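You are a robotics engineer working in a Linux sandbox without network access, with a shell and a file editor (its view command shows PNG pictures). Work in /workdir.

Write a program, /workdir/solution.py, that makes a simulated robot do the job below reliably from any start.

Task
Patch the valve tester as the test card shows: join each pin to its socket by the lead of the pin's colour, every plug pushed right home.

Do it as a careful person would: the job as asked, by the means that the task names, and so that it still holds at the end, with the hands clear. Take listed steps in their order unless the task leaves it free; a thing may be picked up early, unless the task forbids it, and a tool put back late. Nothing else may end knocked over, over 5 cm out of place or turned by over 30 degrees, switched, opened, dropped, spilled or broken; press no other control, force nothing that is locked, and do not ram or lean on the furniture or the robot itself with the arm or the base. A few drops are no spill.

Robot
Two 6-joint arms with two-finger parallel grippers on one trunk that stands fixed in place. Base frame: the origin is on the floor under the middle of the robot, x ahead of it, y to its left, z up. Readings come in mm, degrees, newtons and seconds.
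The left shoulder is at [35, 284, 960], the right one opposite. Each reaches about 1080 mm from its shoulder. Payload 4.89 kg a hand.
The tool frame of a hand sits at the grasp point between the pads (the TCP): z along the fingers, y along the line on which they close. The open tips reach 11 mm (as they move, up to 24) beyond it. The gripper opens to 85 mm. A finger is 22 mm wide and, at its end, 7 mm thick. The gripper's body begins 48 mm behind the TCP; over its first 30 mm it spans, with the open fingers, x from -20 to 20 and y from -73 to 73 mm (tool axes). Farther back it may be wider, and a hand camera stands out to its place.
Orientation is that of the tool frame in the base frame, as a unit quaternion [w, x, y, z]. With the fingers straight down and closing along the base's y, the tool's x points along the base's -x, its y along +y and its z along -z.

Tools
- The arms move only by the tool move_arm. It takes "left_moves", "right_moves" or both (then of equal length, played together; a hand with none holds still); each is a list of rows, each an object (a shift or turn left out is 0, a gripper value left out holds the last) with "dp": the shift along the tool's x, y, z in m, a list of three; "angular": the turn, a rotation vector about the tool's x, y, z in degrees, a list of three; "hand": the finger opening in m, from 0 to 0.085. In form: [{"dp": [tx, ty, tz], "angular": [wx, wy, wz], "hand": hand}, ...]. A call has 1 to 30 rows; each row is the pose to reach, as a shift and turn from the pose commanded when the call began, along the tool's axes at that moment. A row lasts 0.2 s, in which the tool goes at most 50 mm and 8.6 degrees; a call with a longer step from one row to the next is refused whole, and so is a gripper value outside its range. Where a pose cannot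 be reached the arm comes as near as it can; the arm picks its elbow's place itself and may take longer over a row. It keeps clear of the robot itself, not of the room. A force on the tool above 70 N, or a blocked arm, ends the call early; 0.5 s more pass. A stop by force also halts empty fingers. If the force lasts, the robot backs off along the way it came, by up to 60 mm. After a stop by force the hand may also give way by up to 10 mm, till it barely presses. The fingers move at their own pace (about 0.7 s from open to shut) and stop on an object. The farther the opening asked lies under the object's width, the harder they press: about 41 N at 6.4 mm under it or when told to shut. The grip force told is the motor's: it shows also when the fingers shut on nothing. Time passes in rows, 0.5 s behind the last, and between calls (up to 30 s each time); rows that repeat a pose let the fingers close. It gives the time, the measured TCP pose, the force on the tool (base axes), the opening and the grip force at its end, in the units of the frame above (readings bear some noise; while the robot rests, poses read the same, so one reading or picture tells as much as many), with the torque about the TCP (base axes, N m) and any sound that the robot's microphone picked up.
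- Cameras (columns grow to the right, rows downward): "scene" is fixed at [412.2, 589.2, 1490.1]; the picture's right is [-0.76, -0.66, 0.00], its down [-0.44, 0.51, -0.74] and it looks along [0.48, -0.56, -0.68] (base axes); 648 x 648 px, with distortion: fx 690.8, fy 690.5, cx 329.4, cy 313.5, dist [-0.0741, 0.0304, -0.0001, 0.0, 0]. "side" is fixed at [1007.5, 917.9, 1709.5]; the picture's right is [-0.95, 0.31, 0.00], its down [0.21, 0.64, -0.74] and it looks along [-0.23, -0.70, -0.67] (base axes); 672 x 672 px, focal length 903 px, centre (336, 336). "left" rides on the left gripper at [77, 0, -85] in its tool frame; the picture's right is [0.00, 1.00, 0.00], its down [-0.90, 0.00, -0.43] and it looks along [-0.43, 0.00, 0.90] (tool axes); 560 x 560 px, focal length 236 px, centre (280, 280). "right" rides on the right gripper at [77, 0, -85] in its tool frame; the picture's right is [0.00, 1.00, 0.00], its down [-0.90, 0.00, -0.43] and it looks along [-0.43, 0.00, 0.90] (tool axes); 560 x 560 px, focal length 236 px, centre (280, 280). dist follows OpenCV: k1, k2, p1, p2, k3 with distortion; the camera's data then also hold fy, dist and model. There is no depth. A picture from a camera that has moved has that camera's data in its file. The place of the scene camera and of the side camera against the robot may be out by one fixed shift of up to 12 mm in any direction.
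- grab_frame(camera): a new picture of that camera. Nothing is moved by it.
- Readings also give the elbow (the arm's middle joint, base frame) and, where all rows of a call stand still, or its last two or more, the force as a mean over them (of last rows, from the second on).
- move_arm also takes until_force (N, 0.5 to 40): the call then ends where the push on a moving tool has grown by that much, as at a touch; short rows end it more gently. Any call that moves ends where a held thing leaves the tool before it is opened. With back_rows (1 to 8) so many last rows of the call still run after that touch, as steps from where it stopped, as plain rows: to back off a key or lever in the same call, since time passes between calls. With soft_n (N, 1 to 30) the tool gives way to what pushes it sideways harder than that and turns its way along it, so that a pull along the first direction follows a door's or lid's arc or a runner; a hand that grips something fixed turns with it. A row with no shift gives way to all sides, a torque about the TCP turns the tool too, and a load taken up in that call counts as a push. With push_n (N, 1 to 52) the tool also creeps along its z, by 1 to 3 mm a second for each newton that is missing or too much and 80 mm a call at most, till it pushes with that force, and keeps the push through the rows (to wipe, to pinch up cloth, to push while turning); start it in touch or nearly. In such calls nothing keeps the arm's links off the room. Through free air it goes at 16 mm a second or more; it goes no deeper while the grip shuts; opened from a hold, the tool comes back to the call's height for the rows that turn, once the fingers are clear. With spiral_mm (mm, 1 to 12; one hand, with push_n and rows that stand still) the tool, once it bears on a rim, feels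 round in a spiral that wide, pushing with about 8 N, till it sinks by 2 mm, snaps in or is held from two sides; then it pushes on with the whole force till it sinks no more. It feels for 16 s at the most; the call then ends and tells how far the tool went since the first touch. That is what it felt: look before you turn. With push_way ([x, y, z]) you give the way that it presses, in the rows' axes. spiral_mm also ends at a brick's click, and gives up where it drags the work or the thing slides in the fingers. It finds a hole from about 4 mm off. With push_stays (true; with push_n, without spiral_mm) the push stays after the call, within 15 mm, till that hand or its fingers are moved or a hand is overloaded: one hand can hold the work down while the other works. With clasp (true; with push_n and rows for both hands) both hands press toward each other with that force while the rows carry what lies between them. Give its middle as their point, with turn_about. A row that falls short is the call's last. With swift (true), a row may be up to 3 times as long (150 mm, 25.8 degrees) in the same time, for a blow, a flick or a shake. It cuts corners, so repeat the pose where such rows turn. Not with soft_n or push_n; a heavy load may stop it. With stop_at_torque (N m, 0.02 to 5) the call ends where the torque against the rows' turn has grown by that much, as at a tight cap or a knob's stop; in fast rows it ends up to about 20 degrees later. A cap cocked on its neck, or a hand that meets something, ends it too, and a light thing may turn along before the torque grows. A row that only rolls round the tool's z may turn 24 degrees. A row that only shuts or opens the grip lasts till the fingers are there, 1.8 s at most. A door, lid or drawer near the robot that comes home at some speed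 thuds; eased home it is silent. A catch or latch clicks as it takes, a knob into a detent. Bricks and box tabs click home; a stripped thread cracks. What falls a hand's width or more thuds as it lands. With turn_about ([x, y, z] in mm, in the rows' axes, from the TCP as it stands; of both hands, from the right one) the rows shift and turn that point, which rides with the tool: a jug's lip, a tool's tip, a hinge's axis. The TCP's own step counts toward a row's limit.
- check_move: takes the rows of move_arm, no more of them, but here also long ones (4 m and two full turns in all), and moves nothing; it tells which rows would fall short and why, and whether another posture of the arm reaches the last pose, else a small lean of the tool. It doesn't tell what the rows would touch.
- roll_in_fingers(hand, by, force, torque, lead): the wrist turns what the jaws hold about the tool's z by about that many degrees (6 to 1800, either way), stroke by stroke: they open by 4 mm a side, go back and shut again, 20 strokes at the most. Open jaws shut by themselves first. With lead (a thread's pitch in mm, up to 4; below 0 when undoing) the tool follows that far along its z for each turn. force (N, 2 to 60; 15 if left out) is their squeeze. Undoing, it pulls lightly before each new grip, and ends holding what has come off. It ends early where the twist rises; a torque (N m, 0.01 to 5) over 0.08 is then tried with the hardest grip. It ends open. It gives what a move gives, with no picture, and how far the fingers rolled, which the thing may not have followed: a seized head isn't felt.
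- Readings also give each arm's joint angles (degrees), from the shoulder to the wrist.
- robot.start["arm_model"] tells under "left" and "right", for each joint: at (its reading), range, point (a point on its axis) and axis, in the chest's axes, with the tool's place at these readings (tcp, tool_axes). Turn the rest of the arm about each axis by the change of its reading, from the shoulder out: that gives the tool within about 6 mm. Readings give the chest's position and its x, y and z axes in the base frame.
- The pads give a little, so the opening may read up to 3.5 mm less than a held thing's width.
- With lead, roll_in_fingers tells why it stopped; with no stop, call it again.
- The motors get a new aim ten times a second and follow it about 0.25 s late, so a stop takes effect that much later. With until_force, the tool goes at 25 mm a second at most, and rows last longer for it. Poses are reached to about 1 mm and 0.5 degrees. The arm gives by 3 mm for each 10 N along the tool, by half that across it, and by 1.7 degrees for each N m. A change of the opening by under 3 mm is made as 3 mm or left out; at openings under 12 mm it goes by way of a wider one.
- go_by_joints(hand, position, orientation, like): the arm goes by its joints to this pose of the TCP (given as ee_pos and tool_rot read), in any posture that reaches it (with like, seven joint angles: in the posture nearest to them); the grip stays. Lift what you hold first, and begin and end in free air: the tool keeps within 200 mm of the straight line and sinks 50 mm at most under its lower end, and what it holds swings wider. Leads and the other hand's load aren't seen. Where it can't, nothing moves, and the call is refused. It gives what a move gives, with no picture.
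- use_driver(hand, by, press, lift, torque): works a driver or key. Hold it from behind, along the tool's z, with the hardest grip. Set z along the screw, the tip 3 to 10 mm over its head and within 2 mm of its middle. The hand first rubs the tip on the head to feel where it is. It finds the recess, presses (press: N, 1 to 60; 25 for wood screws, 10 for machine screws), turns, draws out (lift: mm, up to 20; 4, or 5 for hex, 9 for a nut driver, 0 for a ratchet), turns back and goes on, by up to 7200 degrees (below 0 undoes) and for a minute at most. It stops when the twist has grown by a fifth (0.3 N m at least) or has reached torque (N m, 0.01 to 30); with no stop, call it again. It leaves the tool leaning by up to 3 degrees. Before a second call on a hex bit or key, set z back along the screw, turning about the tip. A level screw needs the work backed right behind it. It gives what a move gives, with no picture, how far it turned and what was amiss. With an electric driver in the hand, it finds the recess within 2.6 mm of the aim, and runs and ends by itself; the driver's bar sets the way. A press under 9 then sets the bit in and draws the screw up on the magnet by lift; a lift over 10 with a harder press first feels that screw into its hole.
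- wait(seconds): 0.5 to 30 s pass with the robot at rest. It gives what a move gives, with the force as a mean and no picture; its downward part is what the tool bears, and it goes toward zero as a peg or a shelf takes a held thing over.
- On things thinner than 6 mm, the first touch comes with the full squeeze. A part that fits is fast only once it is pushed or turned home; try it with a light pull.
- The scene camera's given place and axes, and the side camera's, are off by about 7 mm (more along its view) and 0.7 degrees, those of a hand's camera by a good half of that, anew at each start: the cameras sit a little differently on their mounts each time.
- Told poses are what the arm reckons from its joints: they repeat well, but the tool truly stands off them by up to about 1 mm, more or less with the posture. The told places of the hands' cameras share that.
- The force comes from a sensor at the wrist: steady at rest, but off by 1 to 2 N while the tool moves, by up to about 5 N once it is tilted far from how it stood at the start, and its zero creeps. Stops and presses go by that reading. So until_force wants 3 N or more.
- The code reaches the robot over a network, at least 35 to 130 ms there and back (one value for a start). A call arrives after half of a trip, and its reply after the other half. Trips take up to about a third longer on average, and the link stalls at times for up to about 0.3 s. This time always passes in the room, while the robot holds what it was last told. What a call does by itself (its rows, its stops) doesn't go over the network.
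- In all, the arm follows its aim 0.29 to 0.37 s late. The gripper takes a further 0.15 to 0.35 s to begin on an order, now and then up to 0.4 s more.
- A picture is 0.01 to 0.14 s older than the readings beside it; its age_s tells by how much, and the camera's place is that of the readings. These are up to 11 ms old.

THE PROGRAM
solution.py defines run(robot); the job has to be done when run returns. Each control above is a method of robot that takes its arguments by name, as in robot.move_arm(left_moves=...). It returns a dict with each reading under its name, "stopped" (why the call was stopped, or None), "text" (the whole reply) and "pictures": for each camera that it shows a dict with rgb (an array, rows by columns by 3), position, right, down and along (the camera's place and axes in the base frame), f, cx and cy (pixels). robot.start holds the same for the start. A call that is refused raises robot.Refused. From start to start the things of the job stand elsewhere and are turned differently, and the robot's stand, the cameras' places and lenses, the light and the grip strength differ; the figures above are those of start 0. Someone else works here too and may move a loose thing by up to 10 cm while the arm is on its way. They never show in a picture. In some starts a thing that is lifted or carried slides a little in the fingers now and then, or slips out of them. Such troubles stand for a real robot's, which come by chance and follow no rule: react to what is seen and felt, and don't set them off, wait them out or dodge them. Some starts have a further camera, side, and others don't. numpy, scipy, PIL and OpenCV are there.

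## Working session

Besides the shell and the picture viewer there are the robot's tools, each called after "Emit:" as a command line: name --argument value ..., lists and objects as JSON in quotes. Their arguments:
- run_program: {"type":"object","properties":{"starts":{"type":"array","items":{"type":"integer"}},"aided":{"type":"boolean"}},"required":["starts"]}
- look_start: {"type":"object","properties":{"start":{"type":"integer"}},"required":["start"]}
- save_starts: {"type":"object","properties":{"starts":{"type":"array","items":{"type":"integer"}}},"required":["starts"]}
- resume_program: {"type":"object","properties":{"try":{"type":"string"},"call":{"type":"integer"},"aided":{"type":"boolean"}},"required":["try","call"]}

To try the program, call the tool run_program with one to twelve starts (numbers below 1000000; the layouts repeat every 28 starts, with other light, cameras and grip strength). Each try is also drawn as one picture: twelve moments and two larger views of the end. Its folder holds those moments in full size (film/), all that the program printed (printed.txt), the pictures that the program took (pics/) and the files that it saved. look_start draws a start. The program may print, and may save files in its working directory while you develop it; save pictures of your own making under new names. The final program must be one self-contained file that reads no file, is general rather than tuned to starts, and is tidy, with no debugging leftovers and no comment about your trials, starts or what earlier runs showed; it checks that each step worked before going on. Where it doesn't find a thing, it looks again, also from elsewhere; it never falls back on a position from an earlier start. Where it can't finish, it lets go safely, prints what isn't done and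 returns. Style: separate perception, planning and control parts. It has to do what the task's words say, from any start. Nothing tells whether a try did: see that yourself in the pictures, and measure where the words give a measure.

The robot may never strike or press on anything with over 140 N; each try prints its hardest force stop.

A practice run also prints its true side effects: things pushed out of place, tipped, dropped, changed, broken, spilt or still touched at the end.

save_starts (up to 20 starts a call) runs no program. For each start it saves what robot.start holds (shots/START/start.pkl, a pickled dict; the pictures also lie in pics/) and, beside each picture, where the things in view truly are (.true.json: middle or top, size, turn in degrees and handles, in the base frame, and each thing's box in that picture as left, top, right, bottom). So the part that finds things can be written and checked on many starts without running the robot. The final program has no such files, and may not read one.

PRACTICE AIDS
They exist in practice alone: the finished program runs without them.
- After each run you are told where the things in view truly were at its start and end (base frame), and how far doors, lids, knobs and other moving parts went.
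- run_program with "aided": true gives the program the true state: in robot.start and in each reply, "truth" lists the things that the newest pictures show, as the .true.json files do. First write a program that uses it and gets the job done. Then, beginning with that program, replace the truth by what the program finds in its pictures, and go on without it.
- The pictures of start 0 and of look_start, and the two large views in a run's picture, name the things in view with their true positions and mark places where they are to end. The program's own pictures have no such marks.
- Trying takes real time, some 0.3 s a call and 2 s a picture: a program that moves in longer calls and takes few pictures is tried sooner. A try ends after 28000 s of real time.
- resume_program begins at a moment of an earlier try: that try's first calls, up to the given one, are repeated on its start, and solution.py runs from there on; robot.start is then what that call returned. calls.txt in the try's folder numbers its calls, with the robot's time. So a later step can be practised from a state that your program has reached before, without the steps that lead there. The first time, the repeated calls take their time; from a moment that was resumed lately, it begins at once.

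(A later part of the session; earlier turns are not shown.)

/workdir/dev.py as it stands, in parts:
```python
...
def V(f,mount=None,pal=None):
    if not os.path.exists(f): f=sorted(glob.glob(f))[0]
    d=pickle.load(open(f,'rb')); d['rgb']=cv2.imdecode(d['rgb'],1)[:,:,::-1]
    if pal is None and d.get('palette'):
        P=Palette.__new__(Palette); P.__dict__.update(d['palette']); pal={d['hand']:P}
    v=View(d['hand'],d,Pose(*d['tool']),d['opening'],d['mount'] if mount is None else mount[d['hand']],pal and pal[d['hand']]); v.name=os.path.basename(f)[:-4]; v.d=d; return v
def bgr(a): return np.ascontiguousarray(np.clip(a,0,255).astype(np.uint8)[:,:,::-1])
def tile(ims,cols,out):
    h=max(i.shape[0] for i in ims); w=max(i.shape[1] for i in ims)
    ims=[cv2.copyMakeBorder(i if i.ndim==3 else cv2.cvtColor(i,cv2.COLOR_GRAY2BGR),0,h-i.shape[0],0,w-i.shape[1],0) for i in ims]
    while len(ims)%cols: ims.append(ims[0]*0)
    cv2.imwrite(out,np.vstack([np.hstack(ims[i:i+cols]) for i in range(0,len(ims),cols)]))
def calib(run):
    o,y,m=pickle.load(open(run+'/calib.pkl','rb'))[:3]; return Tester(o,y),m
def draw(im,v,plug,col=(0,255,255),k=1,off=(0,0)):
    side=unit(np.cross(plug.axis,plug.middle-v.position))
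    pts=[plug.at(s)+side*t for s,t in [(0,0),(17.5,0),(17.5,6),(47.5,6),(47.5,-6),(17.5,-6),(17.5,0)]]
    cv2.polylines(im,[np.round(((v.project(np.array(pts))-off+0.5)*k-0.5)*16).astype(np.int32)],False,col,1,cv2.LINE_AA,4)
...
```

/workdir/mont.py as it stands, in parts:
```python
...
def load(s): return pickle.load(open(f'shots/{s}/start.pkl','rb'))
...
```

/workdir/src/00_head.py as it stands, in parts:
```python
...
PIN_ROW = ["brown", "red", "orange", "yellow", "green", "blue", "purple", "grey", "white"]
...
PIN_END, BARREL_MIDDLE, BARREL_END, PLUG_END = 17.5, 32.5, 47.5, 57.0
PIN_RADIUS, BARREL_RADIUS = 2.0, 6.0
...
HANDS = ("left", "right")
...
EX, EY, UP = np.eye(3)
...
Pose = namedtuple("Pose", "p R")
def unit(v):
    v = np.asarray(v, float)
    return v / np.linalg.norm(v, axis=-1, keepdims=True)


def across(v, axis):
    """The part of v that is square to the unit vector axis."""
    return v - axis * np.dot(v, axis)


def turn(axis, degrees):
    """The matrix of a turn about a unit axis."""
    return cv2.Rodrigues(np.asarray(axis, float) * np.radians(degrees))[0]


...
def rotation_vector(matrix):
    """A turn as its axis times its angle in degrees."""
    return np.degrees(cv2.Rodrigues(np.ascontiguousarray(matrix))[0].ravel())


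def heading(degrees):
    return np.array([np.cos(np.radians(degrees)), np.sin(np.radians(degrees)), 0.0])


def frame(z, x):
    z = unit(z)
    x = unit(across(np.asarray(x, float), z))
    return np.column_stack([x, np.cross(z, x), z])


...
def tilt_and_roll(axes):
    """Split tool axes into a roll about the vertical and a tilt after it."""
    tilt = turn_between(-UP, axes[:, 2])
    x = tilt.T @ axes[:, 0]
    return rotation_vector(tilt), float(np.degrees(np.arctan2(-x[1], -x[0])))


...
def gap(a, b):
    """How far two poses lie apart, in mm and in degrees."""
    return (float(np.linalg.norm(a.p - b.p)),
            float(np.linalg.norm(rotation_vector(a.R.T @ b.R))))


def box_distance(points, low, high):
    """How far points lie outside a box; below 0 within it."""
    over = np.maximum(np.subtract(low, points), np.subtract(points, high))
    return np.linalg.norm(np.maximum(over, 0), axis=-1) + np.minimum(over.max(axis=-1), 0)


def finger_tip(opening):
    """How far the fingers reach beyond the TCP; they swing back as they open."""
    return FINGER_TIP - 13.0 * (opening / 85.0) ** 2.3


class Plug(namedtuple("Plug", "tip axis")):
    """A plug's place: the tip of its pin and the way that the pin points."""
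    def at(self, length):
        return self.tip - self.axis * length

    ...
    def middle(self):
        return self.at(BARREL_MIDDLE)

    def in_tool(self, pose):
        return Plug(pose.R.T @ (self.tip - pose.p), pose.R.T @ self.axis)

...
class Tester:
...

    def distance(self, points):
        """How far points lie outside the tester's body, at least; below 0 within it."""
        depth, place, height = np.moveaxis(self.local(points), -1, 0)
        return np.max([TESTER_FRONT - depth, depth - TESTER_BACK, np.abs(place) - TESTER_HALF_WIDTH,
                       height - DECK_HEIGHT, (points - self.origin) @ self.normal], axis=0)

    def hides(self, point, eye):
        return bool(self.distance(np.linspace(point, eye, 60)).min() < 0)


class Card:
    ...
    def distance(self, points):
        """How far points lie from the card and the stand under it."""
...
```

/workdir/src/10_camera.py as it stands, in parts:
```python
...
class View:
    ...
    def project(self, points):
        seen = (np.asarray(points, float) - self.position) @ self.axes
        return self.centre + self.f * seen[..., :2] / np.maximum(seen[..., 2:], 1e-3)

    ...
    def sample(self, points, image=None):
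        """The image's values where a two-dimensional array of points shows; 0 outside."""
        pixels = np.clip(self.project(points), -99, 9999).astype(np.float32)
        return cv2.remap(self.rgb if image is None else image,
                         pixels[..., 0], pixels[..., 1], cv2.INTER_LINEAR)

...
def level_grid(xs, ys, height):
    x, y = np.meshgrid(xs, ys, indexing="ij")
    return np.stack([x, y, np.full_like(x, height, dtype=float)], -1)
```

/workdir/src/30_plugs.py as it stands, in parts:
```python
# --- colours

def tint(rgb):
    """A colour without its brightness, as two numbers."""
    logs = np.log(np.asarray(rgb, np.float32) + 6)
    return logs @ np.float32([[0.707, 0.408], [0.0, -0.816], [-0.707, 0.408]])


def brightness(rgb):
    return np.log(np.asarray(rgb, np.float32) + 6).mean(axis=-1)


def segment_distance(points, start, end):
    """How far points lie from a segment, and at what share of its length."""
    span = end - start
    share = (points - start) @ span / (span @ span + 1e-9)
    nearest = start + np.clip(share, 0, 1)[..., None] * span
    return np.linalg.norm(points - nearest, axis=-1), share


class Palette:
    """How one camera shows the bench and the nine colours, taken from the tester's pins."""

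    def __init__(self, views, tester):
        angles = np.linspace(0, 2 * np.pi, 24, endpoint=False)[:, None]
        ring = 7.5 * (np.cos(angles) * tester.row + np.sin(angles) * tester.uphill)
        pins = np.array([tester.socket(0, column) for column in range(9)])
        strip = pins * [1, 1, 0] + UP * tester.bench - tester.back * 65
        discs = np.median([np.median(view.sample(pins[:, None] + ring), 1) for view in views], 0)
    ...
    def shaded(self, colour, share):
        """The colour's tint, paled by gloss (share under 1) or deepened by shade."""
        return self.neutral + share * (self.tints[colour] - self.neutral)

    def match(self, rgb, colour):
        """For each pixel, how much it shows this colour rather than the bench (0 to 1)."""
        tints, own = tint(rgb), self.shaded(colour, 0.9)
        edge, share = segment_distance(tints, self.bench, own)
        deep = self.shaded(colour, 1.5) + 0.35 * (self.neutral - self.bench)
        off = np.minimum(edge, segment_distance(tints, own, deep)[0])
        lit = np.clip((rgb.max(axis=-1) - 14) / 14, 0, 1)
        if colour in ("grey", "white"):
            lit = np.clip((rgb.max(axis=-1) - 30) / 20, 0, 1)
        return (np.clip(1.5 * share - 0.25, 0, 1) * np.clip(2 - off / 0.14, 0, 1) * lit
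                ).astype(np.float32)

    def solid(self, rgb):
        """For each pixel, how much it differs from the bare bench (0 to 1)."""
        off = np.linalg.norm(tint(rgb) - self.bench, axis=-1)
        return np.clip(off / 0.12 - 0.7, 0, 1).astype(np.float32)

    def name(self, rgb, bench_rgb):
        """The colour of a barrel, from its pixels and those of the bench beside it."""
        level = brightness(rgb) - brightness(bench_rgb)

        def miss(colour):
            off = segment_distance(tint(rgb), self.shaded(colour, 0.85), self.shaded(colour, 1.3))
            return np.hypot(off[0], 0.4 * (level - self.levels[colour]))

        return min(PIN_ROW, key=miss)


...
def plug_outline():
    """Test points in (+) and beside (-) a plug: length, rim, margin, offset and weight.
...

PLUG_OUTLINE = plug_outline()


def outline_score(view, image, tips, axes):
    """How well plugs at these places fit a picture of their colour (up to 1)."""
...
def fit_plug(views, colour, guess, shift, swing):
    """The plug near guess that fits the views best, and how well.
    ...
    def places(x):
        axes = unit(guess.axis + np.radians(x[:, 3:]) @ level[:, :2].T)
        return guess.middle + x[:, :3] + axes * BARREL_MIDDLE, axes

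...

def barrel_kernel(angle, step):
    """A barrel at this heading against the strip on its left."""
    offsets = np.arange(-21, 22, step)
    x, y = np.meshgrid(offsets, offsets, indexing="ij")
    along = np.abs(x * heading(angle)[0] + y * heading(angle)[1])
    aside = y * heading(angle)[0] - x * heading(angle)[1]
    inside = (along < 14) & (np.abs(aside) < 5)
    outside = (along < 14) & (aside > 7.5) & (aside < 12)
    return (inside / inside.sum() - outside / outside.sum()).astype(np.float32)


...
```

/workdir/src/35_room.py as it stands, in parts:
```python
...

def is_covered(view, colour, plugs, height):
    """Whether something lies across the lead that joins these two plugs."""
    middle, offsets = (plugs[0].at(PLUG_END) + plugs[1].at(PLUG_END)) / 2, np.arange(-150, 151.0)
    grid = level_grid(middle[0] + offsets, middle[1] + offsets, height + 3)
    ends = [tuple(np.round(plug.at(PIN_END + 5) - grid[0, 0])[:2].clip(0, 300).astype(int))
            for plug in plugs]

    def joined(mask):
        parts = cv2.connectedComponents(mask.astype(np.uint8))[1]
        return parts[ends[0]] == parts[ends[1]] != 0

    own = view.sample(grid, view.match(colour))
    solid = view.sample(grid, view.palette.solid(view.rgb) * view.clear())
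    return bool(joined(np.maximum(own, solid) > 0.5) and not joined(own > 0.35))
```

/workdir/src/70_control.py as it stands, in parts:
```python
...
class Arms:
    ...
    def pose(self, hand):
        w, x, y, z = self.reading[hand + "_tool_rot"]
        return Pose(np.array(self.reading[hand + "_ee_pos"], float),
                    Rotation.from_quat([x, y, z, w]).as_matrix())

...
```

View /workdir/v/a.png

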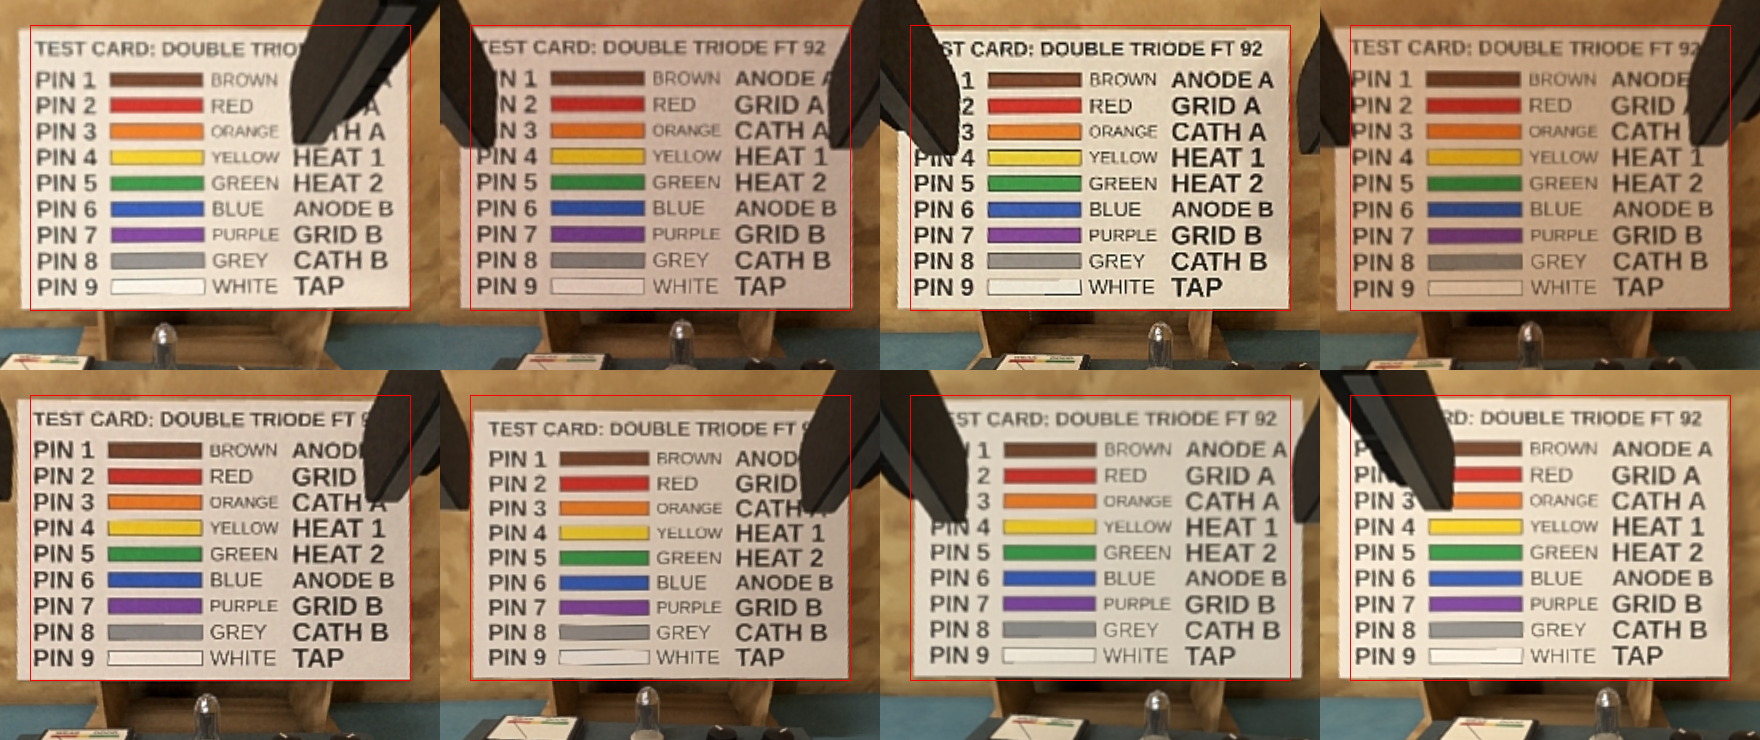

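```bash
cd /workdir && python - <<'EOF'
p='/workdir/src/30_plugs.py'; s=open(p).read()
a=s.index("def barrel_kernel")
s=s[:a]+'''def rough_plugs(views, colour, places, axes, count):
    """The best few plugs with their middle at one of these places, along one of these axes."""
    fits = np.zeros((len(axes), len(places)))
    for view in views if len(places) else []:
        image = cv2.GaussianBlur(view.match(colour), (0, 0), 1.0)
        for fit, axis in zip(fits, axes):
            fit += outline_score(view, image, places + axis * BARREL_MIDDLE,
                                 np.broadcast_to(axis, places.shape)) / len(views)
    best, plugs = fits.max(axis=0), []
    while len(plugs) < count and np.any(best > 0.25):
        i = best.argmax()
        axis = axes[fits[:, i].argmax()]
        plugs.append(Plug(places[i] + axis * BARREL_MIDDLE, axis))
        best[np.linalg.norm(places - places[i], axis=1) < 13] = 0
    return plugs


def filled_places(views, colour, grid):
    """Those points of a grid round which every view shows the colour."""
    points = grid.reshape(len(grid), -1, 3)
    filled = np.min([view.sample(points, cv2.blur(view.match(colour), (5, 5))) for view in views], 0)
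    order = np.argsort(-filled.ravel())[:min(6000, int((filled > 0.5).sum()))]
    return points.reshape(-1, 3)[order]


def barrel_colours(view, plug):
    """The colour of a lying plug's barrel, and that of the bench beside it."""
    side = unit(np.cross(plug.axis, plug.middle - view.position))
    line = np.array([plug.at(length) for length in np.linspace(PIN_END + 4, BARREL_END - 4, 12)])
    inside = view.sample(line[:, None] + side * np.linspace(-3, 3, 5)[:, None]).reshape(-1, 3)
    beside = view.sample(line[:, None] + side * np.array([[-20], [-14], [14], [20]])).reshape(-1, 3)
    bare = beside[np.argsort(view.palette.solid(beside), kind="stable")[:30]]
    return np.median(inside, axis=0), np.median(bare, axis=0)


Find = namedtuple("Find", "fit plug level")


def lying_plugs(view, colour, tester, middle, reach):
    """The plugs of a colour that lie on the bench round middle, best first.

    Grey and white share their tint; a find's level, its brightness over the bench, parts them.
    """
    offsets = np.arange(-reach, reach, 2.0)
    grid = level_grid(middle[0] + offsets, middle[1] + offsets, tester.bench + BARREL_RADIUS)
    bare = cv2.blur(view.sample(grid, 1 - view.palette.solid(view.rgb)), (25, 25))
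    crowded = cv2.blur(view.sample(grid, view.match(colour)), (13, 13))
    grid[(bare < 0.3) | (crowded > 0.8) | (tester.distance(grid) < 0)] = view.position - view.axes[:, 2] * 9 + EX * 99
    axes = np.array([heading(angle) for angle in range(0, 360, 12)])
    found = []
    for guess in rough_plugs([view], colour, filled_places([view], colour, grid), axes, 6):
        if tester.hides(guess.middle, view.position):
            continue
        turned = Plug(guess.at(2 * BARREL_MIDDLE), -guess.axis)
        plug, fit = max((fit_plug([view], colour, start, (2, 2, 0.01), (5, 0.01))
                         for start in (guess, turned)), key=lambda result: result[1])
        barrel, bench = barrel_colours(view, plug)
        if fit > LEAST_FIT and view.palette.is_like(barrel, bench, colour):
            found.append(Find(fit, plug, float(brightness(barrel) - brightness(bench))))
    return distinct(found)


def distinct(found):
    """Of finds at the same place only the best; the best come first."""
    kept = []
    for find in sorted(found, key=lambda find: -find.fit):
        if all(np.linalg.norm(find.plug.middle - other.plug.middle) > 11 for other in kept):
            kept.append(find)
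    return kept


def hanging_plug(views, colour, middle, reach):
    """The plug that hangs within reach (x, y, z) of middle, from two views or more."""
    xs, ys, zs = (np.arange(c - r, c + r + 1, 2.5) for c, r in zip(middle, reach))
    grid = np.stack(np.meshgrid(xs, ys, zs, indexing="ij"), -1)
    axes = [-UP] + [unit(heading(angle) * slant - UP)
                    for slant in (0.25, 0.55) for angle in range(0, 360, 45)]
    guesses = rough_plugs(views, colour, filled_places(views, colour, grid), np.array(axes), 3)
    fits = [fit_plug(views, colour, guess, (2.5, 2.5, 2.5), (8, 8)) for guess in guesses]
    return max(fits, key=lambda result: result[1], default=(None, 0.0))


'''
s=s.replace('''    def name(self, rgb, bench_rgb):
        """The colour of a barrel, from its pixels and those of the bench beside it."""
        level = brightness(rgb) - brightness(bench_rgb)

        def miss(colour):
            off = segment_distance(tint(rgb), self.shaded(colour, 0.85), self.shaded(colour, 1.3))
            return np.hypot(off[0], 0.4 * (level - self.levels[colour]))

        return min(PIN_ROW, key=miss)
''','''    def is_like(self, rgb, bench_rgb, colour):
        """Whether a barrel, with this bench beside it, has the colour's tint."""
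        level = brightness(rgb) - brightness(bench_rgb)

        def miss(name):
            off = segment_distance(tint(rgb), self.shaded(name, 0.85), self.shaded(name, 1.3))
            return np.hypot(off[0], 0.4 * (level - self.levels[name]))

        nearest = min(PIN_ROW, key=miss)
        return nearest == colour or (nearest in NEUTRAL and colour in NEUTRAL)
''')
s=s.replace('''# --- colours
''','''# --- colours

NEUTRAL = ("grey", "white")

''').replace('if colour in ("grey", "white"):','if colour in NEUTRAL:').replace("PLUG_OUTLINE = plug_outline()\n","PLUG_OUTLINE = plug_outline()\nLEAST_FIT = 0.55\n")
s=s.replace('''def filled_places(views, colour, grid):
    """Those points of a grid round which every view shows the colour."""
    points = grid.reshape(len(grid), -1, 3)
    filled = np.min([view.sample(points, cv2.blur(view.match(colour), (5, 5))) for view in views], 0)
''','''def filled_places(views, colour, grid, allowed=True):
    """Those points of a grid round which every view shows the colour."""
    points = grid.reshape(len(grid), -1, 3)
    filled = allowed * np.min([view.sample(points, cv2.blur(view.match(colour), (5, 5)))
                               for view in views], axis=0)
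''')
s=s.replace('''    grid[(bare < 0.3) | (crowded > 0.8) | (tester.distance(grid) < 0)] = view.position - view.axes[:, 2] * 9 + EX * 99
''','''    places = filled_places([view], colour, grid,
                           (bare > 0.3) & (crowded < 0.8) & (tester.distance(grid) > 0))
''').replace("rough_plugs([view], colour, filled_places([view], colour, grid), axes, 6)","rough_plugs([view], colour, places, axes, 6)")
open(p,'w').write(s)
p='/workdir/src/35_room.py'; s=open(p).read()
s=s[:s.index("def is_covered")]+'''def covered_leads(view, leads, height):
    """The colours of those leads (colour: plugs) that another one is seen to lie across."""
    offsets = np.arange(-320, 321.0)
    grid = level_grid(view.tool.p[0] + offsets, view.tool.p[1] + offsets, height + 3)

    def parts(mask, plugs):
        labels = cv2.connectedComponents(mask.astype(np.uint8))[1]
        cells = [np.round(plug.middle - grid[0, 0])[:2].clip(0, 640).astype(int) for plug in plugs]
        return labels, [labels[i, j] for i, j in cells]

    shown = {colour: view.sample(grid, view.match(colour)) > 0.4 for colour in leads}
    bodies, broken = {}, []
    for colour, plugs in leads.items():
        labels, own = parts(shown[colour], plugs)
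        body = np.isin(labels, [label for label in own if label])
        bodies[colour] = cv2.dilate(body.astype(np.uint8), np.ones((5, 5))) > 0
        if len(set(own)) == 2 and all(own):
            broken.append(colour)
    return {colour for colour in broken for other in leads if other != colour
            and len(set(parts(shown[colour] | bodies[other], leads[colour])[1])) == 1}


'''
open(p,'w').write(s)
EOF
cat > t5.py <<'EOF'
from dev import *
for s in (0,3,5,9,15,19,21,25):
    run=f'runs/005_start{s}'; T,m=calib(run)
    pal={h:Palette([V(f,m) for f in sorted(glob.glob(run+f'/s0*_{h}_run.pkl'))[-4:]],T) for h in HANDS}
    vs=[V(f,m,pal) for f in sorted(glob.glob(run+'/*leads.pkl'))]; t0=time.time()
    line=f'{s}'; leads={}
    for c in PIN_ROW[:-1]:
        f=distinct(sum([lying_plugs(v,c,T,v.tool.p,300) for v in vs],[])); line+=f" {c[:3]}:"+','.join('%.2f'%x[0] for x in f)
        if c=='grey':
            f=sorted(f[:4],key=lambda x:x.level); leads['grey']=[x.plug for x in f[:2]]; leads['white']=[x.plug for x in f[2:]]; line+=str(np.round([x.level*10 for x in f],1))
        else: leads[c]=[x.plug for x in f[:2]]
    print(line,[covered_leads(v,leads,T.bench) for v in vs],round(time.time()-t0,1))
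EOF
python t5.py
```

```text
0 bro:0.91,0.90,0.60 red:0.91,0.84 ora:0.91,0.86,0.85 yel:0.88,0.80 gre:0.95,0.89 blu:0.90,0.90,0.56 pur:0.85,0.83 gre:0.88,0.83,0.81,0.73[2.7 4.5 7.2 8.5] [set(), set(), {'grey'}, set()] 9.7
3 bro:0.95,0.86,0.59,0.58 red:0.89,0.88,0.57,0.56 ora:0.85,0.84 yel:0.87,0.81 gre:0.98,0.96 blu:0.95,0.92,0.58,0.56 pur:0.91,0.89 gre:0.97,0.90,0.89,0.87,0.59,0.58,0.57,0.57[2.6 2.8 7.1 8.5] [set(), set(), {'yellow'}, set()] 8.6
5 bro:0.93,0.86,0.57 red:0.86,0.85 ora:0.85,0.83 yel:0.80,0.75 gre:0.90,0.82,0.55 blu:0.88,0.88 pur:0.88,0.87 gre:0.92,0.89,0.86,0.74,0.60,0.57,0.57,0.57,0.56[2.7 3.9 7.8 9. ] [set(), set(), {'blue'}, set()] 8.9
9 bro:0.77,0.72,0.59,0.56 red:0.95,0.91,0.57 ora:0.85,0.83 yel:0.97,0.94,0.55 gre:0.93,0.90,0.58 blu:0.94,0.91,0.58,0.55 pur:0.87,0.84 gre:0.90,0.86,0.79,0.73,0.58,0.58[2.8 2.8 7.7 8.6] [{'brown'}, set(), {'yellow'}, set()] 8.9
15 bro:0.81,0.72,0.55 red:0.95,0.94,0.57 ora:0.87,0.85 yel:0.84,0.80 gre:0.91,0.88,0.57 blu:0.87,0.86,0.57,0.55 pur:0.88,0.85 gre:0.95,0.94,0.91,0.88,0.61,0.59,0.58,0.57,0.57,0.56,0.56,0.55[2.5 3.6 6.8 7.6] [{'brown'}, set(), set(), set()] 8.8
19 bro:0.87,0.58,0.57,0.57 red:0.93,0.89 ora:0.86,0.85 yel:0.74,0.72 gre:0.97,0.84 blu:0.94,0.93,0.58,0.56 pur:0.87,0.85 gre:0.85,0.83,0.81,0.77,0.59,0.58,0.57,0.56[1.4 1.9 7.3 8.8] [{'green'}, set(), {'yellow'}, set()] 9.0
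21 bro:0.94,0.93,0.57,0.56 red:0.85,0.84 ora:0.86,0.84 yel:0.88,0.86 gre:0.97,0.88,0.59,0.55 blu:0.87,0.85 pur:0.87,0.86 gre:0.99,0.96,0.77,0.76,0.60,0.59,0.58,0.57,0.56,0.56[2.2 2.9 9.  9.2] [{'green', 'brown'}, set(), set(), set()] 9.4
25 bro:0.90,0.86,0.58 red:0.90,0.89 ora:0.84,0.82 yel:0.90,0.85,0.56 gre:0.98,0.90 blu:0.90,0.89,0.55 pur:0.88,0.86 gre:0.95,0.87,0.84,0.83,0.57,0.57,0.56,0.55[2.8 3.2 6.5 7.6] [{'green'}, set(), set(), set()] 9.1
```

```bash
cd /workdir && cat > t6.py <<'EOF'
from dev import *
ims=[]
for s,f in ((0,'s007*'),(0,'s014*'),(21,'s014*'),(19,'s007*'),(9,'s014*'),(21,'s007*')):
    run=f'runs/005_start{s}'; T,m=calib(run)
    pal={h:Palette([V(f,m) for f in sorted(glob.glob(run+f'/s0*_{h}_run.pkl'))[-4:]],T) for h in HANDS}
    v=V(run+'/'+f,m,pal); k=1.5; im=cv2.resize(bgr(v.rgb*1.3),None,fx=k,fy=k,interpolation=cv2.INTER_CUBIC)
    for c in PIN_ROW[:-1]:
        for x in lying_plugs(v,c,T,v.tool.p,300):
            if x.fit<0.7 or 1:
                draw(im,v,x.plug,(0,0,255) if x.fit<.7 else (0,0,0),k); cv2.putText(im,c[:4]+'%.2f'%x.fit,tuple((v.project(x.plug.tip)*k).astype(int)),0,0.4,(255,255,255),1)
    ims.append(im[:660,:660] if 'left' in v.name else im[:660,180:])
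tile(ims,3,'v/a.png')
EOF
python t6.py
```

```text
(no output)
```

View /workdir/v/a.png

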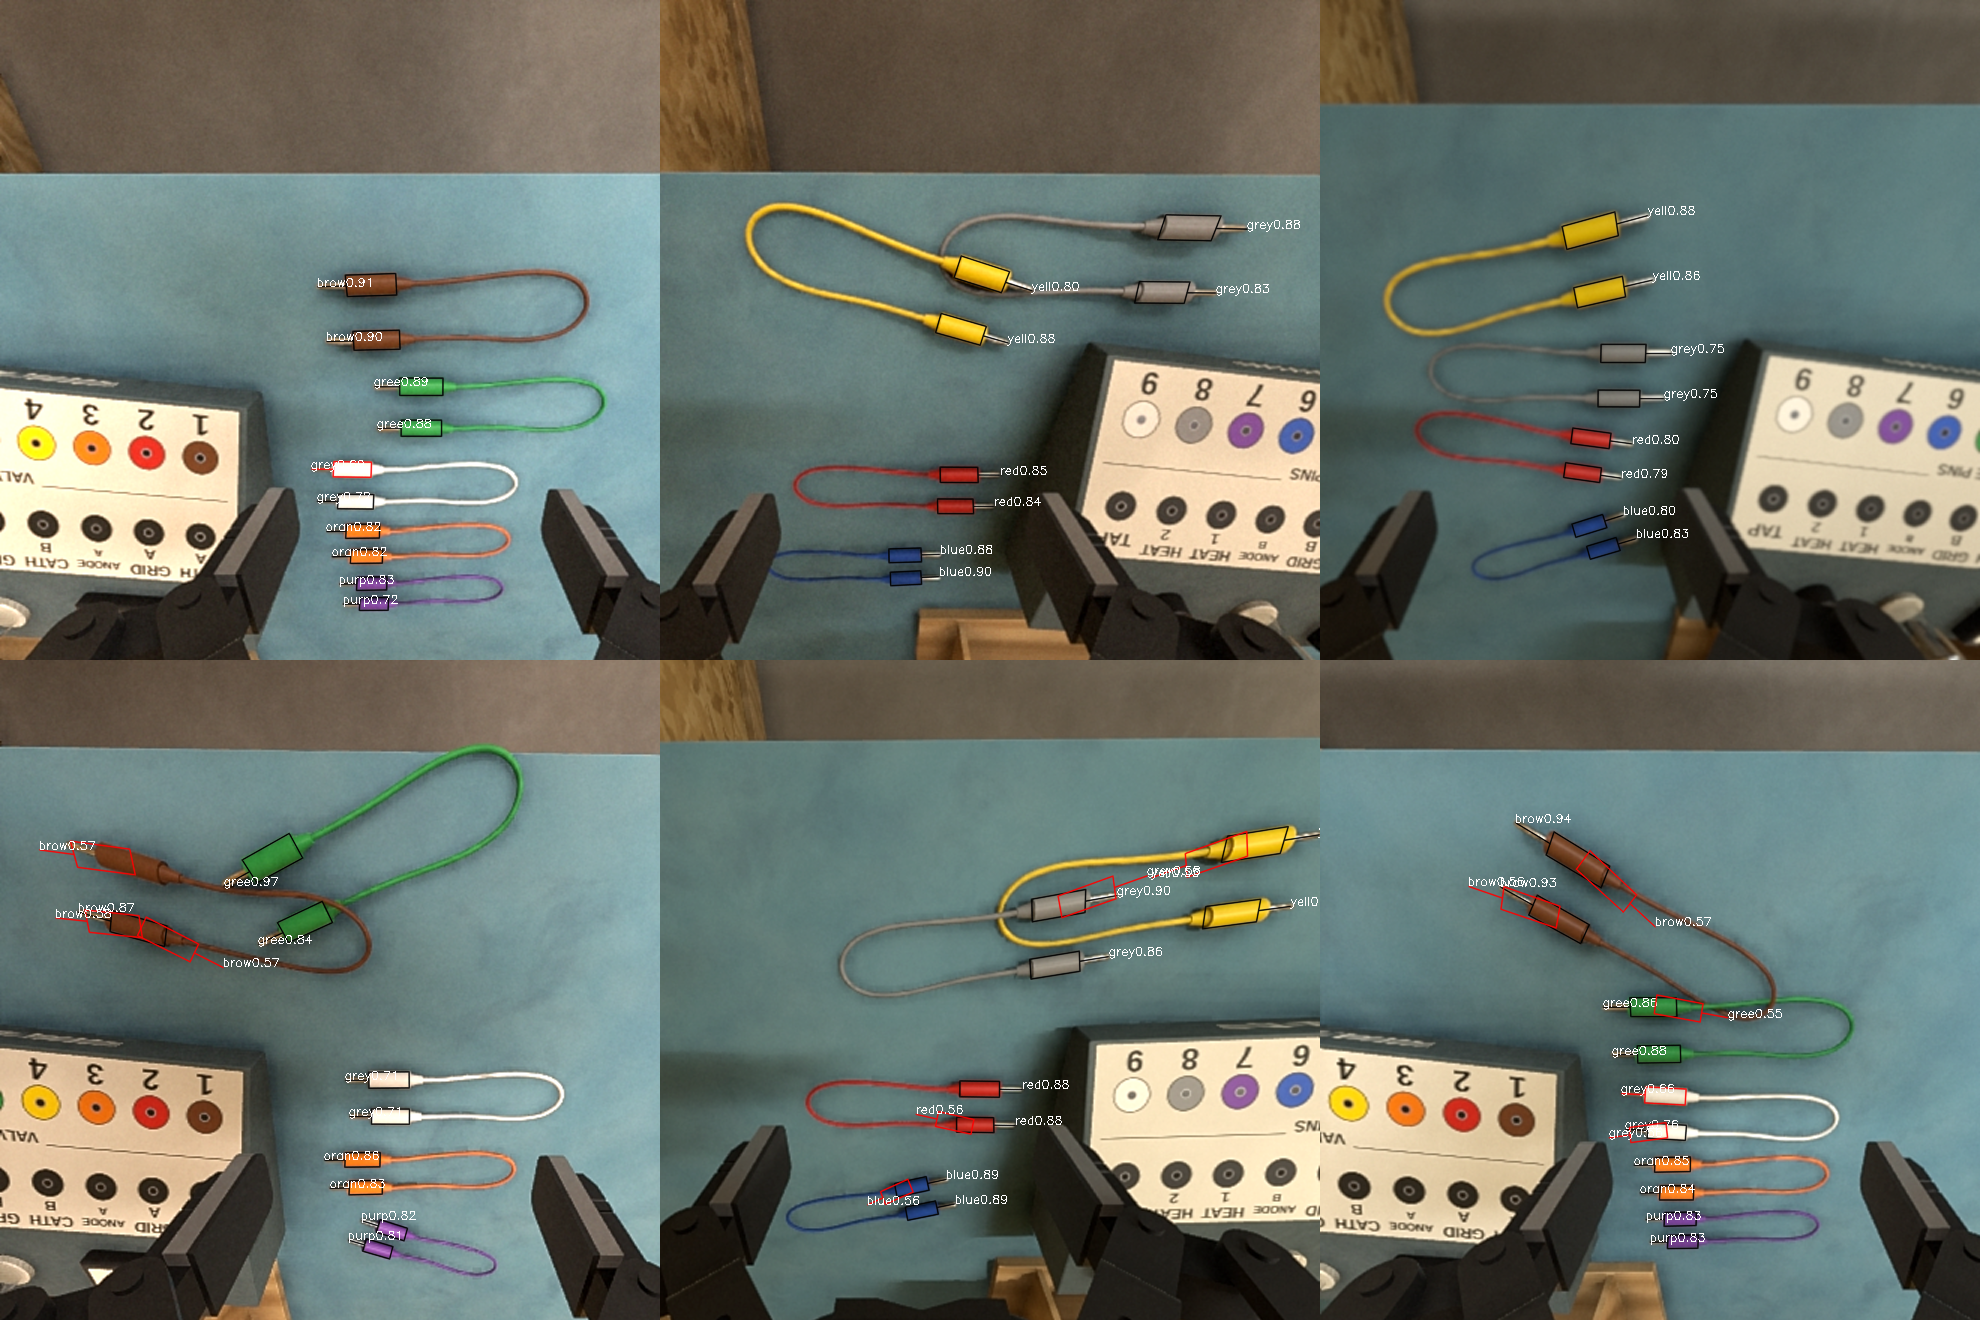

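```bash
cd /workdir && python - <<'EOF'
p='/workdir/src/30_plugs.py'; s=open(p).read()
s=s.replace("return np.log(np.asarray(rgb, np.float32) + 6).mean(axis=-1)","return np.log(np.max(rgb, axis=-1) + 6)")
s=s.replace("        best[np.linalg.norm(places - places[i], axis=1) < 13] = 0\n","        best[plugs[-1].distance(places) < 9] = 0\n")
s=s.replace("if all(np.linalg.norm(find.plug.middle - other.plug.middle) > 11 for other in kept):","if all(other.plug.distance(find.plug.middle) > 9 for other in kept):")
a=s.index("def segment_distance"); b=s.index("class Palette"); seg=s[a:b]; s=s[:a]+s[b:]
open(p,'w').write(s)
p='/workdir/src/00_head.py'; s=open(p).read()
s=s.replace("def box_distance",seg+"def box_distance")
s=s.replace('''    def in_tool(''','''    def distance(self, points):
        """How far points lie from the plug's middle line."""
        return segment_distance(points, self.tip, self.at(PLUG_END))[0]

    def in_tool(''')
open(p,'w').write(s)
EOF
python t5.py; cat > t7.py <<'EOF'
from dev import *
old=Palette.is_like
def nm(self,rgb,b,c):
    level = brightness(rgb) - brightness(b)
    m={n:(segment_distance(tint(rgb), self.shaded(n, 0.85), self.shaded(n, 1.3))[0],level-self.levels[n]) for n in PIN_ROW}
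    o=sorted(m,key=lambda n:np.hypot(m[n][0],.4*m[n][1]))[:2]
    print('   ',c,rgb,b,' '.join('%s %.2f %.2f'%(n,*m[n]) for n in o)); return old(self,rgb,b,c)
Palette.is_like=nm
for s in (0,19,9):
    run=f'runs/005_start{s}'; T,m=calib(run)
    pal={h:Palette([V(f,m) for f in sorted(glob.glob(run+f'/s0*_{h}_run.pkl'))[-4:]],T) for h in HANDS}
    vs=[V(f,m,pal) for f in sorted(glob.glob(run+'/*leads.pkl'))]; print(s)
    for c in PIN_ROW[:3]:
        for v in vs: lying_plugs(v,c,T,v.tool.p,300)
EOF
python t7.py
```

```text
0 bro:0.91,0.90 red:0.91,0.84 ora:0.86,0.85 yel:0.88,0.80 gre:0.95,0.89 blu:0.90,0.90 pur:0.85,0.83 gre:0.88,0.83,0.73,0.69[2.9 4.7 7.4 7.9] [set(), set(), {'grey'}, set()] 7.7
3 bro:0.95,0.86,0.59 red:0.89,0.88 ora:0.85,0.84 yel:0.87,0.81 gre:0.98,0.96 blu:0.95,0.92 pur:0.91,0.89 gre:0.97,0.90,0.89,0.87[2.4 2.7 8.2 9.5] [set(), set(), {'yellow'}, set()] 7.2
5 bro:0.93,0.86 red:0.86,0.85 ora:0.85,0.83 yel:0.80,0.75 gre:0.90,0.82 blu:0.88,0.88 pur:0.88,0.87 gre:0.92,0.89,0.86,0.74,0.60[3.  4.1 8.3 9.3] [set(), set(), {'blue'}, set()] 7.5
9 bro:0.77,0.72,0.59 red:0.95,0.91 ora:0.85,0.83 yel:0.97,0.94 gre:0.93,0.90 blu:0.94,0.91 pur:0.87,0.84 gre:0.90,0.86,0.79,0.73[2.5 2.7 9.  9.5] [{'brown'}, set(), {'yellow'}, set()] 7.3
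15 bro:0.81,0.72,0.55 red:0.95,0.94 ora:0.87,0.85 yel:0.84,0.80 gre:0.91,0.88 blu:0.87,0.86 pur:0.88,0.85 gre:0.95,0.94,0.91,0.88,0.57[2.1 3.2 7.1 7.5] [{'brown'}, set(), set(), set()] 7.4
19 bro:0.87,0.86 red:0.93,0.89 ora:0.86,0.85 yel:0.74,0.72 gre:0.97,0.84 blu:0.94,0.93 pur:0.87,0.85 gre:0.85,0.83,0.81,0.77[1.3 1.8 7.7 9.2] [{'green'}, set(), {'yellow'}, set()] 7.6
21 bro:0.94,0.93 red:0.85,0.84 ora:0.86,0.84 yel:0.88,0.86 gre:0.97,0.88 blu:0.87,0.85 pur:0.87,0.86 gre:0.99,0.96,0.77,0.76,0.59[1.9 2.3 9.1 9.1] [{'brown', 'green'}, set(), set(), set()] 6.5
25 bro:0.90,0.86 red:0.90,0.89 ora:0.84,0.82 yel:0.90,0.85 gre:0.98,0.90 blu:0.90,0.89 pur:0.88,0.86 gre:0.95,0.87,0.84,0.83[2.9 3.2 6.7 7.4] [{'green'}, set(), set(), set()] 6.7
0
    brown [103.6  59.9  36.2] [72.6 91.6 92.7] brown 0.08 0.02 red 0.35 -0.47
    brown [100.   56.7  31.9] [ 81.5 102.3 103.4] brown 0.14 -0.12 orange 0.29 -0.71
    brown [80.9 42.8 19.6] [57.5 71.3 68.5] orange 0.15 -0.57 brown 0.28 0.03
    red [139.5  31.8  23.5] [59.1 72.1 71.6] red 0.05 0.03 orange 0.56 -0.10
    red [128.8  32.4  24.3] [52.3 64.4 62.6] red 0.04 0.06 orange 0.52 -0.07
    red [150.  34.  25.] [57.1 68.4 68.6] red 0.05 0.15 orange 0.56 0.02
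    red [141.3  31.7  22.6] [54.5 66.4 63.8] red 0.07 0.12 orange 0.56 -0.01
    orange [204.5 102.   26.3] [ 82.9 103.9 110.5] orange 0.05 -0.09 yellow 0.33 -0.12
    orange [205.1 103.8  28.4] [76.1 87.9 91.8] orange 0.05 0.09 yellow 0.32 0.06
    orange [100.6  57.3  32.4] [ 81.9 102.4 103.9] brown 0.13 -0.12 orange 0.29 -0.71
    orange [104.   59.5  36.3] [72.8 92.  92.6] brown 0.08 0.02 red 0.34 -0.46
    orange [84.5 45.4 22.8] [48.  58.2 54.1] brown 0.22 0.26 orange 0.21 -0.34
    orange [185.   90.5  21. ] [61.8 75.9 81.6] orange 0.07 0.10 yellow 0.34 0.07
    orange [157.4  74.1  14.3] [54.2 67.1 68.1] orange 0.11 0.11 yellow 0.35 0.08
19
    brown [79.7 42.  20.2] [59.9 72.7 71.5] brown 0.23 -0.21 orange 0.16 -0.74
    brown [83.9 44.1 20.5] [74.5 92.2 92.3] brown 0.26 -0.38 orange 0.13 -0.92
    red [177.2  42.4  32.2] [ 78.6 101.3 102.8] red 0.06 -0.13 orange 0.57 -0.25
    red [171.8  42.2  31.6] [72.8 93.2 94.5] red 0.07 -0.08 orange 0.56 -0.20
    red [170.9  40.8  29. ] [72.9 93.3 93.1] red 0.10 -0.08 orange 0.56 -0.19
    red [173.6  39.6  29.5] [72.6 93.4 94.9] red 0.08 -0.08 orange 0.59 -0.19
    orange [79.6 42.  20.1] [59.5 72.3 71.2] brown 0.23 -0.20 orange 0.15 -0.74
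    orange [84.1 44.6 21. ] [74.2 91.9 91.7] brown 0.25 -0.38 orange 0.14 -0.91
    orange [220.  112.7  27.8] [ 89.1 112.3 114.1] orange 0.07 -0.19 yellow 0.31 -0.19
    orange [201.3  99.   22.6] [ 83.7 103.7 106. ] orange 0.08 -0.21 yellow 0.33 -0.21
    orange [208.8 100.5  20.6] [ 88.  109.5 111. ] orange 0.15 -0.22 yellow 0.35 -0.22
    orange [185.9  88.   16.5] [ 86.7 107.9 108.9] orange 0.19 -0.31 yellow 0.35 -0.31
9
    brown [72.6 35.4 15.1] [53.2 59.4 51.5] brown 0.23 -0.12 orange 0.29 -0.72
    brown [78.3 38.3 16.1] [66.2 75.8 67.3] brown 0.25 -0.28 orange 0.28 -0.87
    brown [110.3  76.1  46.3] [63.4 73.8 66.6] brown 0.09 0.07 white 0.23 -0.35
    red [148.4  41.1  32.4] [64.  81.1 80.4] red 0.01 -0.01 orange 0.51 -0.13
    red [156.2  42.7  33.7] [67.4 85.7 85.7] red 0.01 -0.01 orange 0.52 -0.13
    red [166.7  40.4  31.3] [70.4 89.8 88.3] red 0.02 0.01 orange 0.56 -0.11
    red [165.5  41.3  30.3] [68.1 87.2 85.9] red 0.05 0.03 orange 0.54 -0.09
    orange [188.2  84.1  15.5] [68.5 76.  70.7] orange 0.08 -0.04 yellow 0.33 -0.03
    orange [184.6  84.   15.8] [74.2 87.9 79.9] orange 0.08 -0.19 yellow 0.32 -0.18
    orange [72.8 35.2 15.9] [52.3 58.4 51.2] brown 0.20 -0.11 red 0.33 -0.58
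    orange [80.3 40.3 18.6] [66.1 75.8 67.3] brown 0.19 -0.25 red 0.34 -0.73
    orange [142.7  59.2   6.1] [75.2 86.2 77.9] orange 0.18 -0.42 yellow 0.36 -0.41
    orange [170.1  75.   10.6] [65.  73.2 66.5] orange 0.12 -0.10 yellow 0.33 -0.09
```

```bash
cd /workdir && cat > src/50_kin.py <<'EOF'
# ======================================================================== planning

class ArmModel:
    """One arm's kinematics, from the robot's description of its joints."""

    def __init__(self, model, chest):
        self.used = [i for i, (low, high) in enumerate(model["range"]) if high > low]
        self.home = np.array(model["at"])[self.used]
        self.limits = np.array(model["range"])[self.used].T + [[4, 4, 14, 6, 0, 5],
                                                               [-4, -4, -4, -6, 0, -5]]
        self.limits[:, 4] = 16, 164
        self.points = chest.p + np.array(model["point"])[self.used] @ chest.R.T
        self.axes = unit(np.array(model["axis"])[self.used]) @ chest.R.T
        tool = np.array(model["tool_axes"]) @ chest.R.T
        self.tool = Pose(chest.p + chest.R @ model["tcp"], frame(tool[2], tool[0]))

    def forward(self, joints):
        """The tool's pose, and a point on each joint with the joint's axis."""
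        R, shift = np.eye(3), np.zeros(3)
        points, axes = np.empty((6, 3)), np.empty((6, 3))
        for i, angle in enumerate(joints - self.home):
            points[i], axes[i] = R @ self.points[i] + shift, R @ self.axes[i]
            R = R @ turn(self.axes[i], angle)
            shift = points[i] - R @ self.points[i]
        return Pose(R @ self.tool.p + shift, R @ self.tool.R), points, axes

    def solve(self, pose, joints=None):
        """Joint angles for a pose, in the posture of the given ones; None if out of reach."""
        if joints is None:
            roll = tilt_and_roll(pose.R)[1] - tilt_and_roll(self.tool.R)[1]
            joints = self.home + np.eye(6)[5] * roll * np.sign(self.axes[5, 2])
        for _ in range(16):
            tool, points, axes = self.forward(joints)
            miss = np.concatenate([pose.p - tool.p,
                                   200 * np.radians(rotation_vector(pose.R @ tool.R.T))])
            if np.linalg.norm(miss) < 0.5:
                fits = np.all((joints > self.limits[0]) & (joints < self.limits[1]))
                return joints if fits else None
            jacobian = np.vstack([np.cross(axes, tool.p - points).T, 200 * axes.T])
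            step = np.degrees(np.linalg.solve(jacobian.T @ jacobian + 25 * np.eye(6),
                                              jacobian.T @ miss))
            joints = joints + step * min(1.0, 25 / (np.abs(step).max() + 1e-9))
        return None

    def balls(self, joints):
        """Balls (x, y, z, radius) that cover the forearm and the wrist."""
        tool, points, _ = self.forward(joints)
        elbow, first, second, flange = points[2:6]
        third = flange - tool.R[:, 2] * 100
        centres = [elbow + (first - elbow) * share for share in (0, 0.25, 0.5, 0.75)]
        centres += [first, (first + second) / 2, second, (second + third) / 2, third]
        return np.column_stack([centres, [70, 52, 48, 48, 62, 46, 60, 46, 58]])


def hand_balls(pose, opening):
    """Balls (x, y, z, radius) that cover a hand and its camera; the first four are the pads."""
    half, tip = opening / 2, finger_tip(opening)
    balls = [(x, side * (half + 3.5), tip - 6, 7) for x in (-6, 6) for side in (-1, 1)]
    for side in (-1, 1):
        balls += [(0, side * (half + 4), tip - 24, 12), (0, side * (half + 7), tip - 46, 17),
                  (0, side * (half / 2 + 30), -52, 24)]
    balls += [(0, 0, -72, 36), (0, 0, -105, 42), (-40, 0, -100, 25), (52, 0, -105, 18),
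              (82, 0, -96, 23), (0, 0, -150, 43), (0, 0, -195, 44)]
    balls = np.array(balls, float)
    return np.column_stack([pose.p + balls[:, :3] @ pose.R.T, balls[:, 3]])


def balls_gap(a, b):
    apart = np.linalg.norm(a[:, None, :3] - b[None, :, :3], axis=2)
    return float(np.min(apart - a[:, 3:] - b[:, 3]))


EOF
cat > t8.py <<'EOF'
from dev import *
d=pickle.load(open('shots/0/start.pkl','rb'))
chest=Pose(np.array(d['chest position']),np.array(d['chest axes']).T)
M={h:ArmModel(d['arm_model'][h],chest) for h in HANDS}
print(d['arm_model']['right'])
for f in sorted(glob.glob('runs/004_start0/snap*.pkl'))[::3]:
    r=pickle.load(open(f,'rb'))['read']
    for h in HANDS:
        q=np.array(r[h+'_joint angles'])[M[h].used]; w,x,y,z=r[h+'_tool_rot']; P=Pose(np.array(r[h+'_ee_pos']),Rotation.from_quat([x,y,z,w]).as_matrix())
        t=time.time(); s=M[h].solve(P); t=time.time()-t
        print(h,q,np.round(gap(M[h].forward(q)[0],P),1),None if s is None else s-q,'%.4f'%t, M[h].balls(q)[0,:3]-r[h+'_elbow'])
EOF
python t8.py
```

```text
{'at': [6.2, -2.87, 0.0, 102.38, 99.62, 89.99, 6.28], 'range': [[-170.0, 170.0], [-95.0, 112.0], [0.0, 0.0], [2.0, 164.0], [-66.0, 273.0], [-170.0, 170.0], [-175.0, 175.0]], 'point': [[60.0, -420.0, 0.0], [45.1, -282.8, 0.0], [45.1, -282.8, 0.0], [38.1, -415.3, 424.5], [422.4, -373.6, 359.7], [408.7, -247.3, 359.7], [508.3, -236.5, 259.8]], 'axis': [[0.0, 0.0, 1.0], [-0.108, 0.9941, 0.0], [0.0, 0.0, 0.0], [-0.108, 0.9941, 0.0], [0.108, -0.9941, 0.0], [-0.9941, -0.108, -0.0018], [0.0018, 0.0004, -1.0]], 'slides': [False, False, False, False, False, False, False], 'tcp': [508.6, -236.4, 117.8], 'tool_axes': [[-1.0, 0.0013, -0.0018], [0.0013, 1.0, 0.0004], [0.0018, 0.0004, -1.0]]}
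left [-15.5  45.   98.8 121.6  32.4  64.7] [0.6 0.2] [-0.  -0.1  0.1  0.2  0.1  0. ] 0.0018 [ 0.7 -0.6 -0.4]
right [  1.6  36.2 120.  203.3  24.2 139.8] [0.5 0.2] [ 0.   0.  -0.  -0.1 -0.1 -0.1] 0.0014 [-0.1 -0.1  0.2]
left [-15.5  41.   98.6 117.4  32.9  63.9] [0.8 0.1] [-0.1 -0.   0.1 -0.1  0.   0. ] 0.0012 [ 0.9 -0.4  0. ]
right [  1.6  36.2 120.  203.3  24.1 139.8] [0.4 0.1] [ 0.  -0.  -0.  -0.1  0.1 -0.1] 0.0012 [-0.1 -0.1  0.2]
left [-15.5  32.6  96.5 106.9  32.9  64. ] [0.4 0.1] [ 0.  -0.1  0.1  0.2  0.   0.1] 0.0011 [-0.1  0.3  0.2]
right [  1.6  36.2 120.  203.3  24.1 139.8] [0.4 0.1] [ 0.  -0.  -0.  -0.1  0.1 -0.1] 0.0013 [-0.1 -0.1  0.2]
left [  9.4   5.5 125.  180.6  92.1   1.9] [0.6 0.1] [0.  0.1 0.  0.1 0.1 0.1] 0.0012 [0.2 0.3 0.3]
right [  1.6  36.2 120.  203.3  24.2 139.8] [0.4 0.1] [ 0.   0.  -0.  -0.1 -0.  -0.2] 0.0016 [-0.1 -0.1  0.2]
left [  9.4   5.5 125.  180.6  92.1   1.9] [0.6 0.1] [0.  0.1 0.  0.1 0.1 0.1] 0.0011 [0.2 0.3 0.3]
right [  1.6  36.2 120.  203.3  24.2 139.8] [0.4 0.1] [ 0.   0.  -0.  -0.1 -0.  -0.2] 0.0012 [-0.1 -0.1  0.2]
left [ 14.7  48.  100.4 197.9  96.2   5.3] [1.  0.1] [-0.1 -0.   0.   0.1 -0.2 -0.1] 0.0019 [-0.1 -0.2 -0.4]
right [ -6.7  49.9 107.5 189.6  18.7 123.4] [0.2 0.1] [-0.   0.1  0.   0.3 -0.1  0.3] 0.0013 [-0.4 -0.1  0.1]
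left [ 14.9  53.4  99.2 206.2  97.3   5.3] [0.4 0. ] [ 0.  -0.1  0.1  0.   0.   0. ] 0.0014 [0.  0.3 0.6]
right [ -6.7  49.9 107.5 189.6  18.7 123.4] [0.2 0.1] [-0.   0.1  0.   0.3 -0.1  0.3] 0.0012 [-0.4 -0.1  0.1]
left [ 15.5  39.9 106.4 199.8  97.8   5.6] [0.7 0.1] [-0.   0.   0.1  0.1  0.1  0. ] 0.0013 [ 0.1 -0.8  0.1]
right [ -6.7  49.9 107.5 189.6  18.7 123.4] [0.3 0.1] [-0.   0.1  0.   0.4 -0.1  0.4] 0.0010 [-0.4 -0.1  0.1]
```

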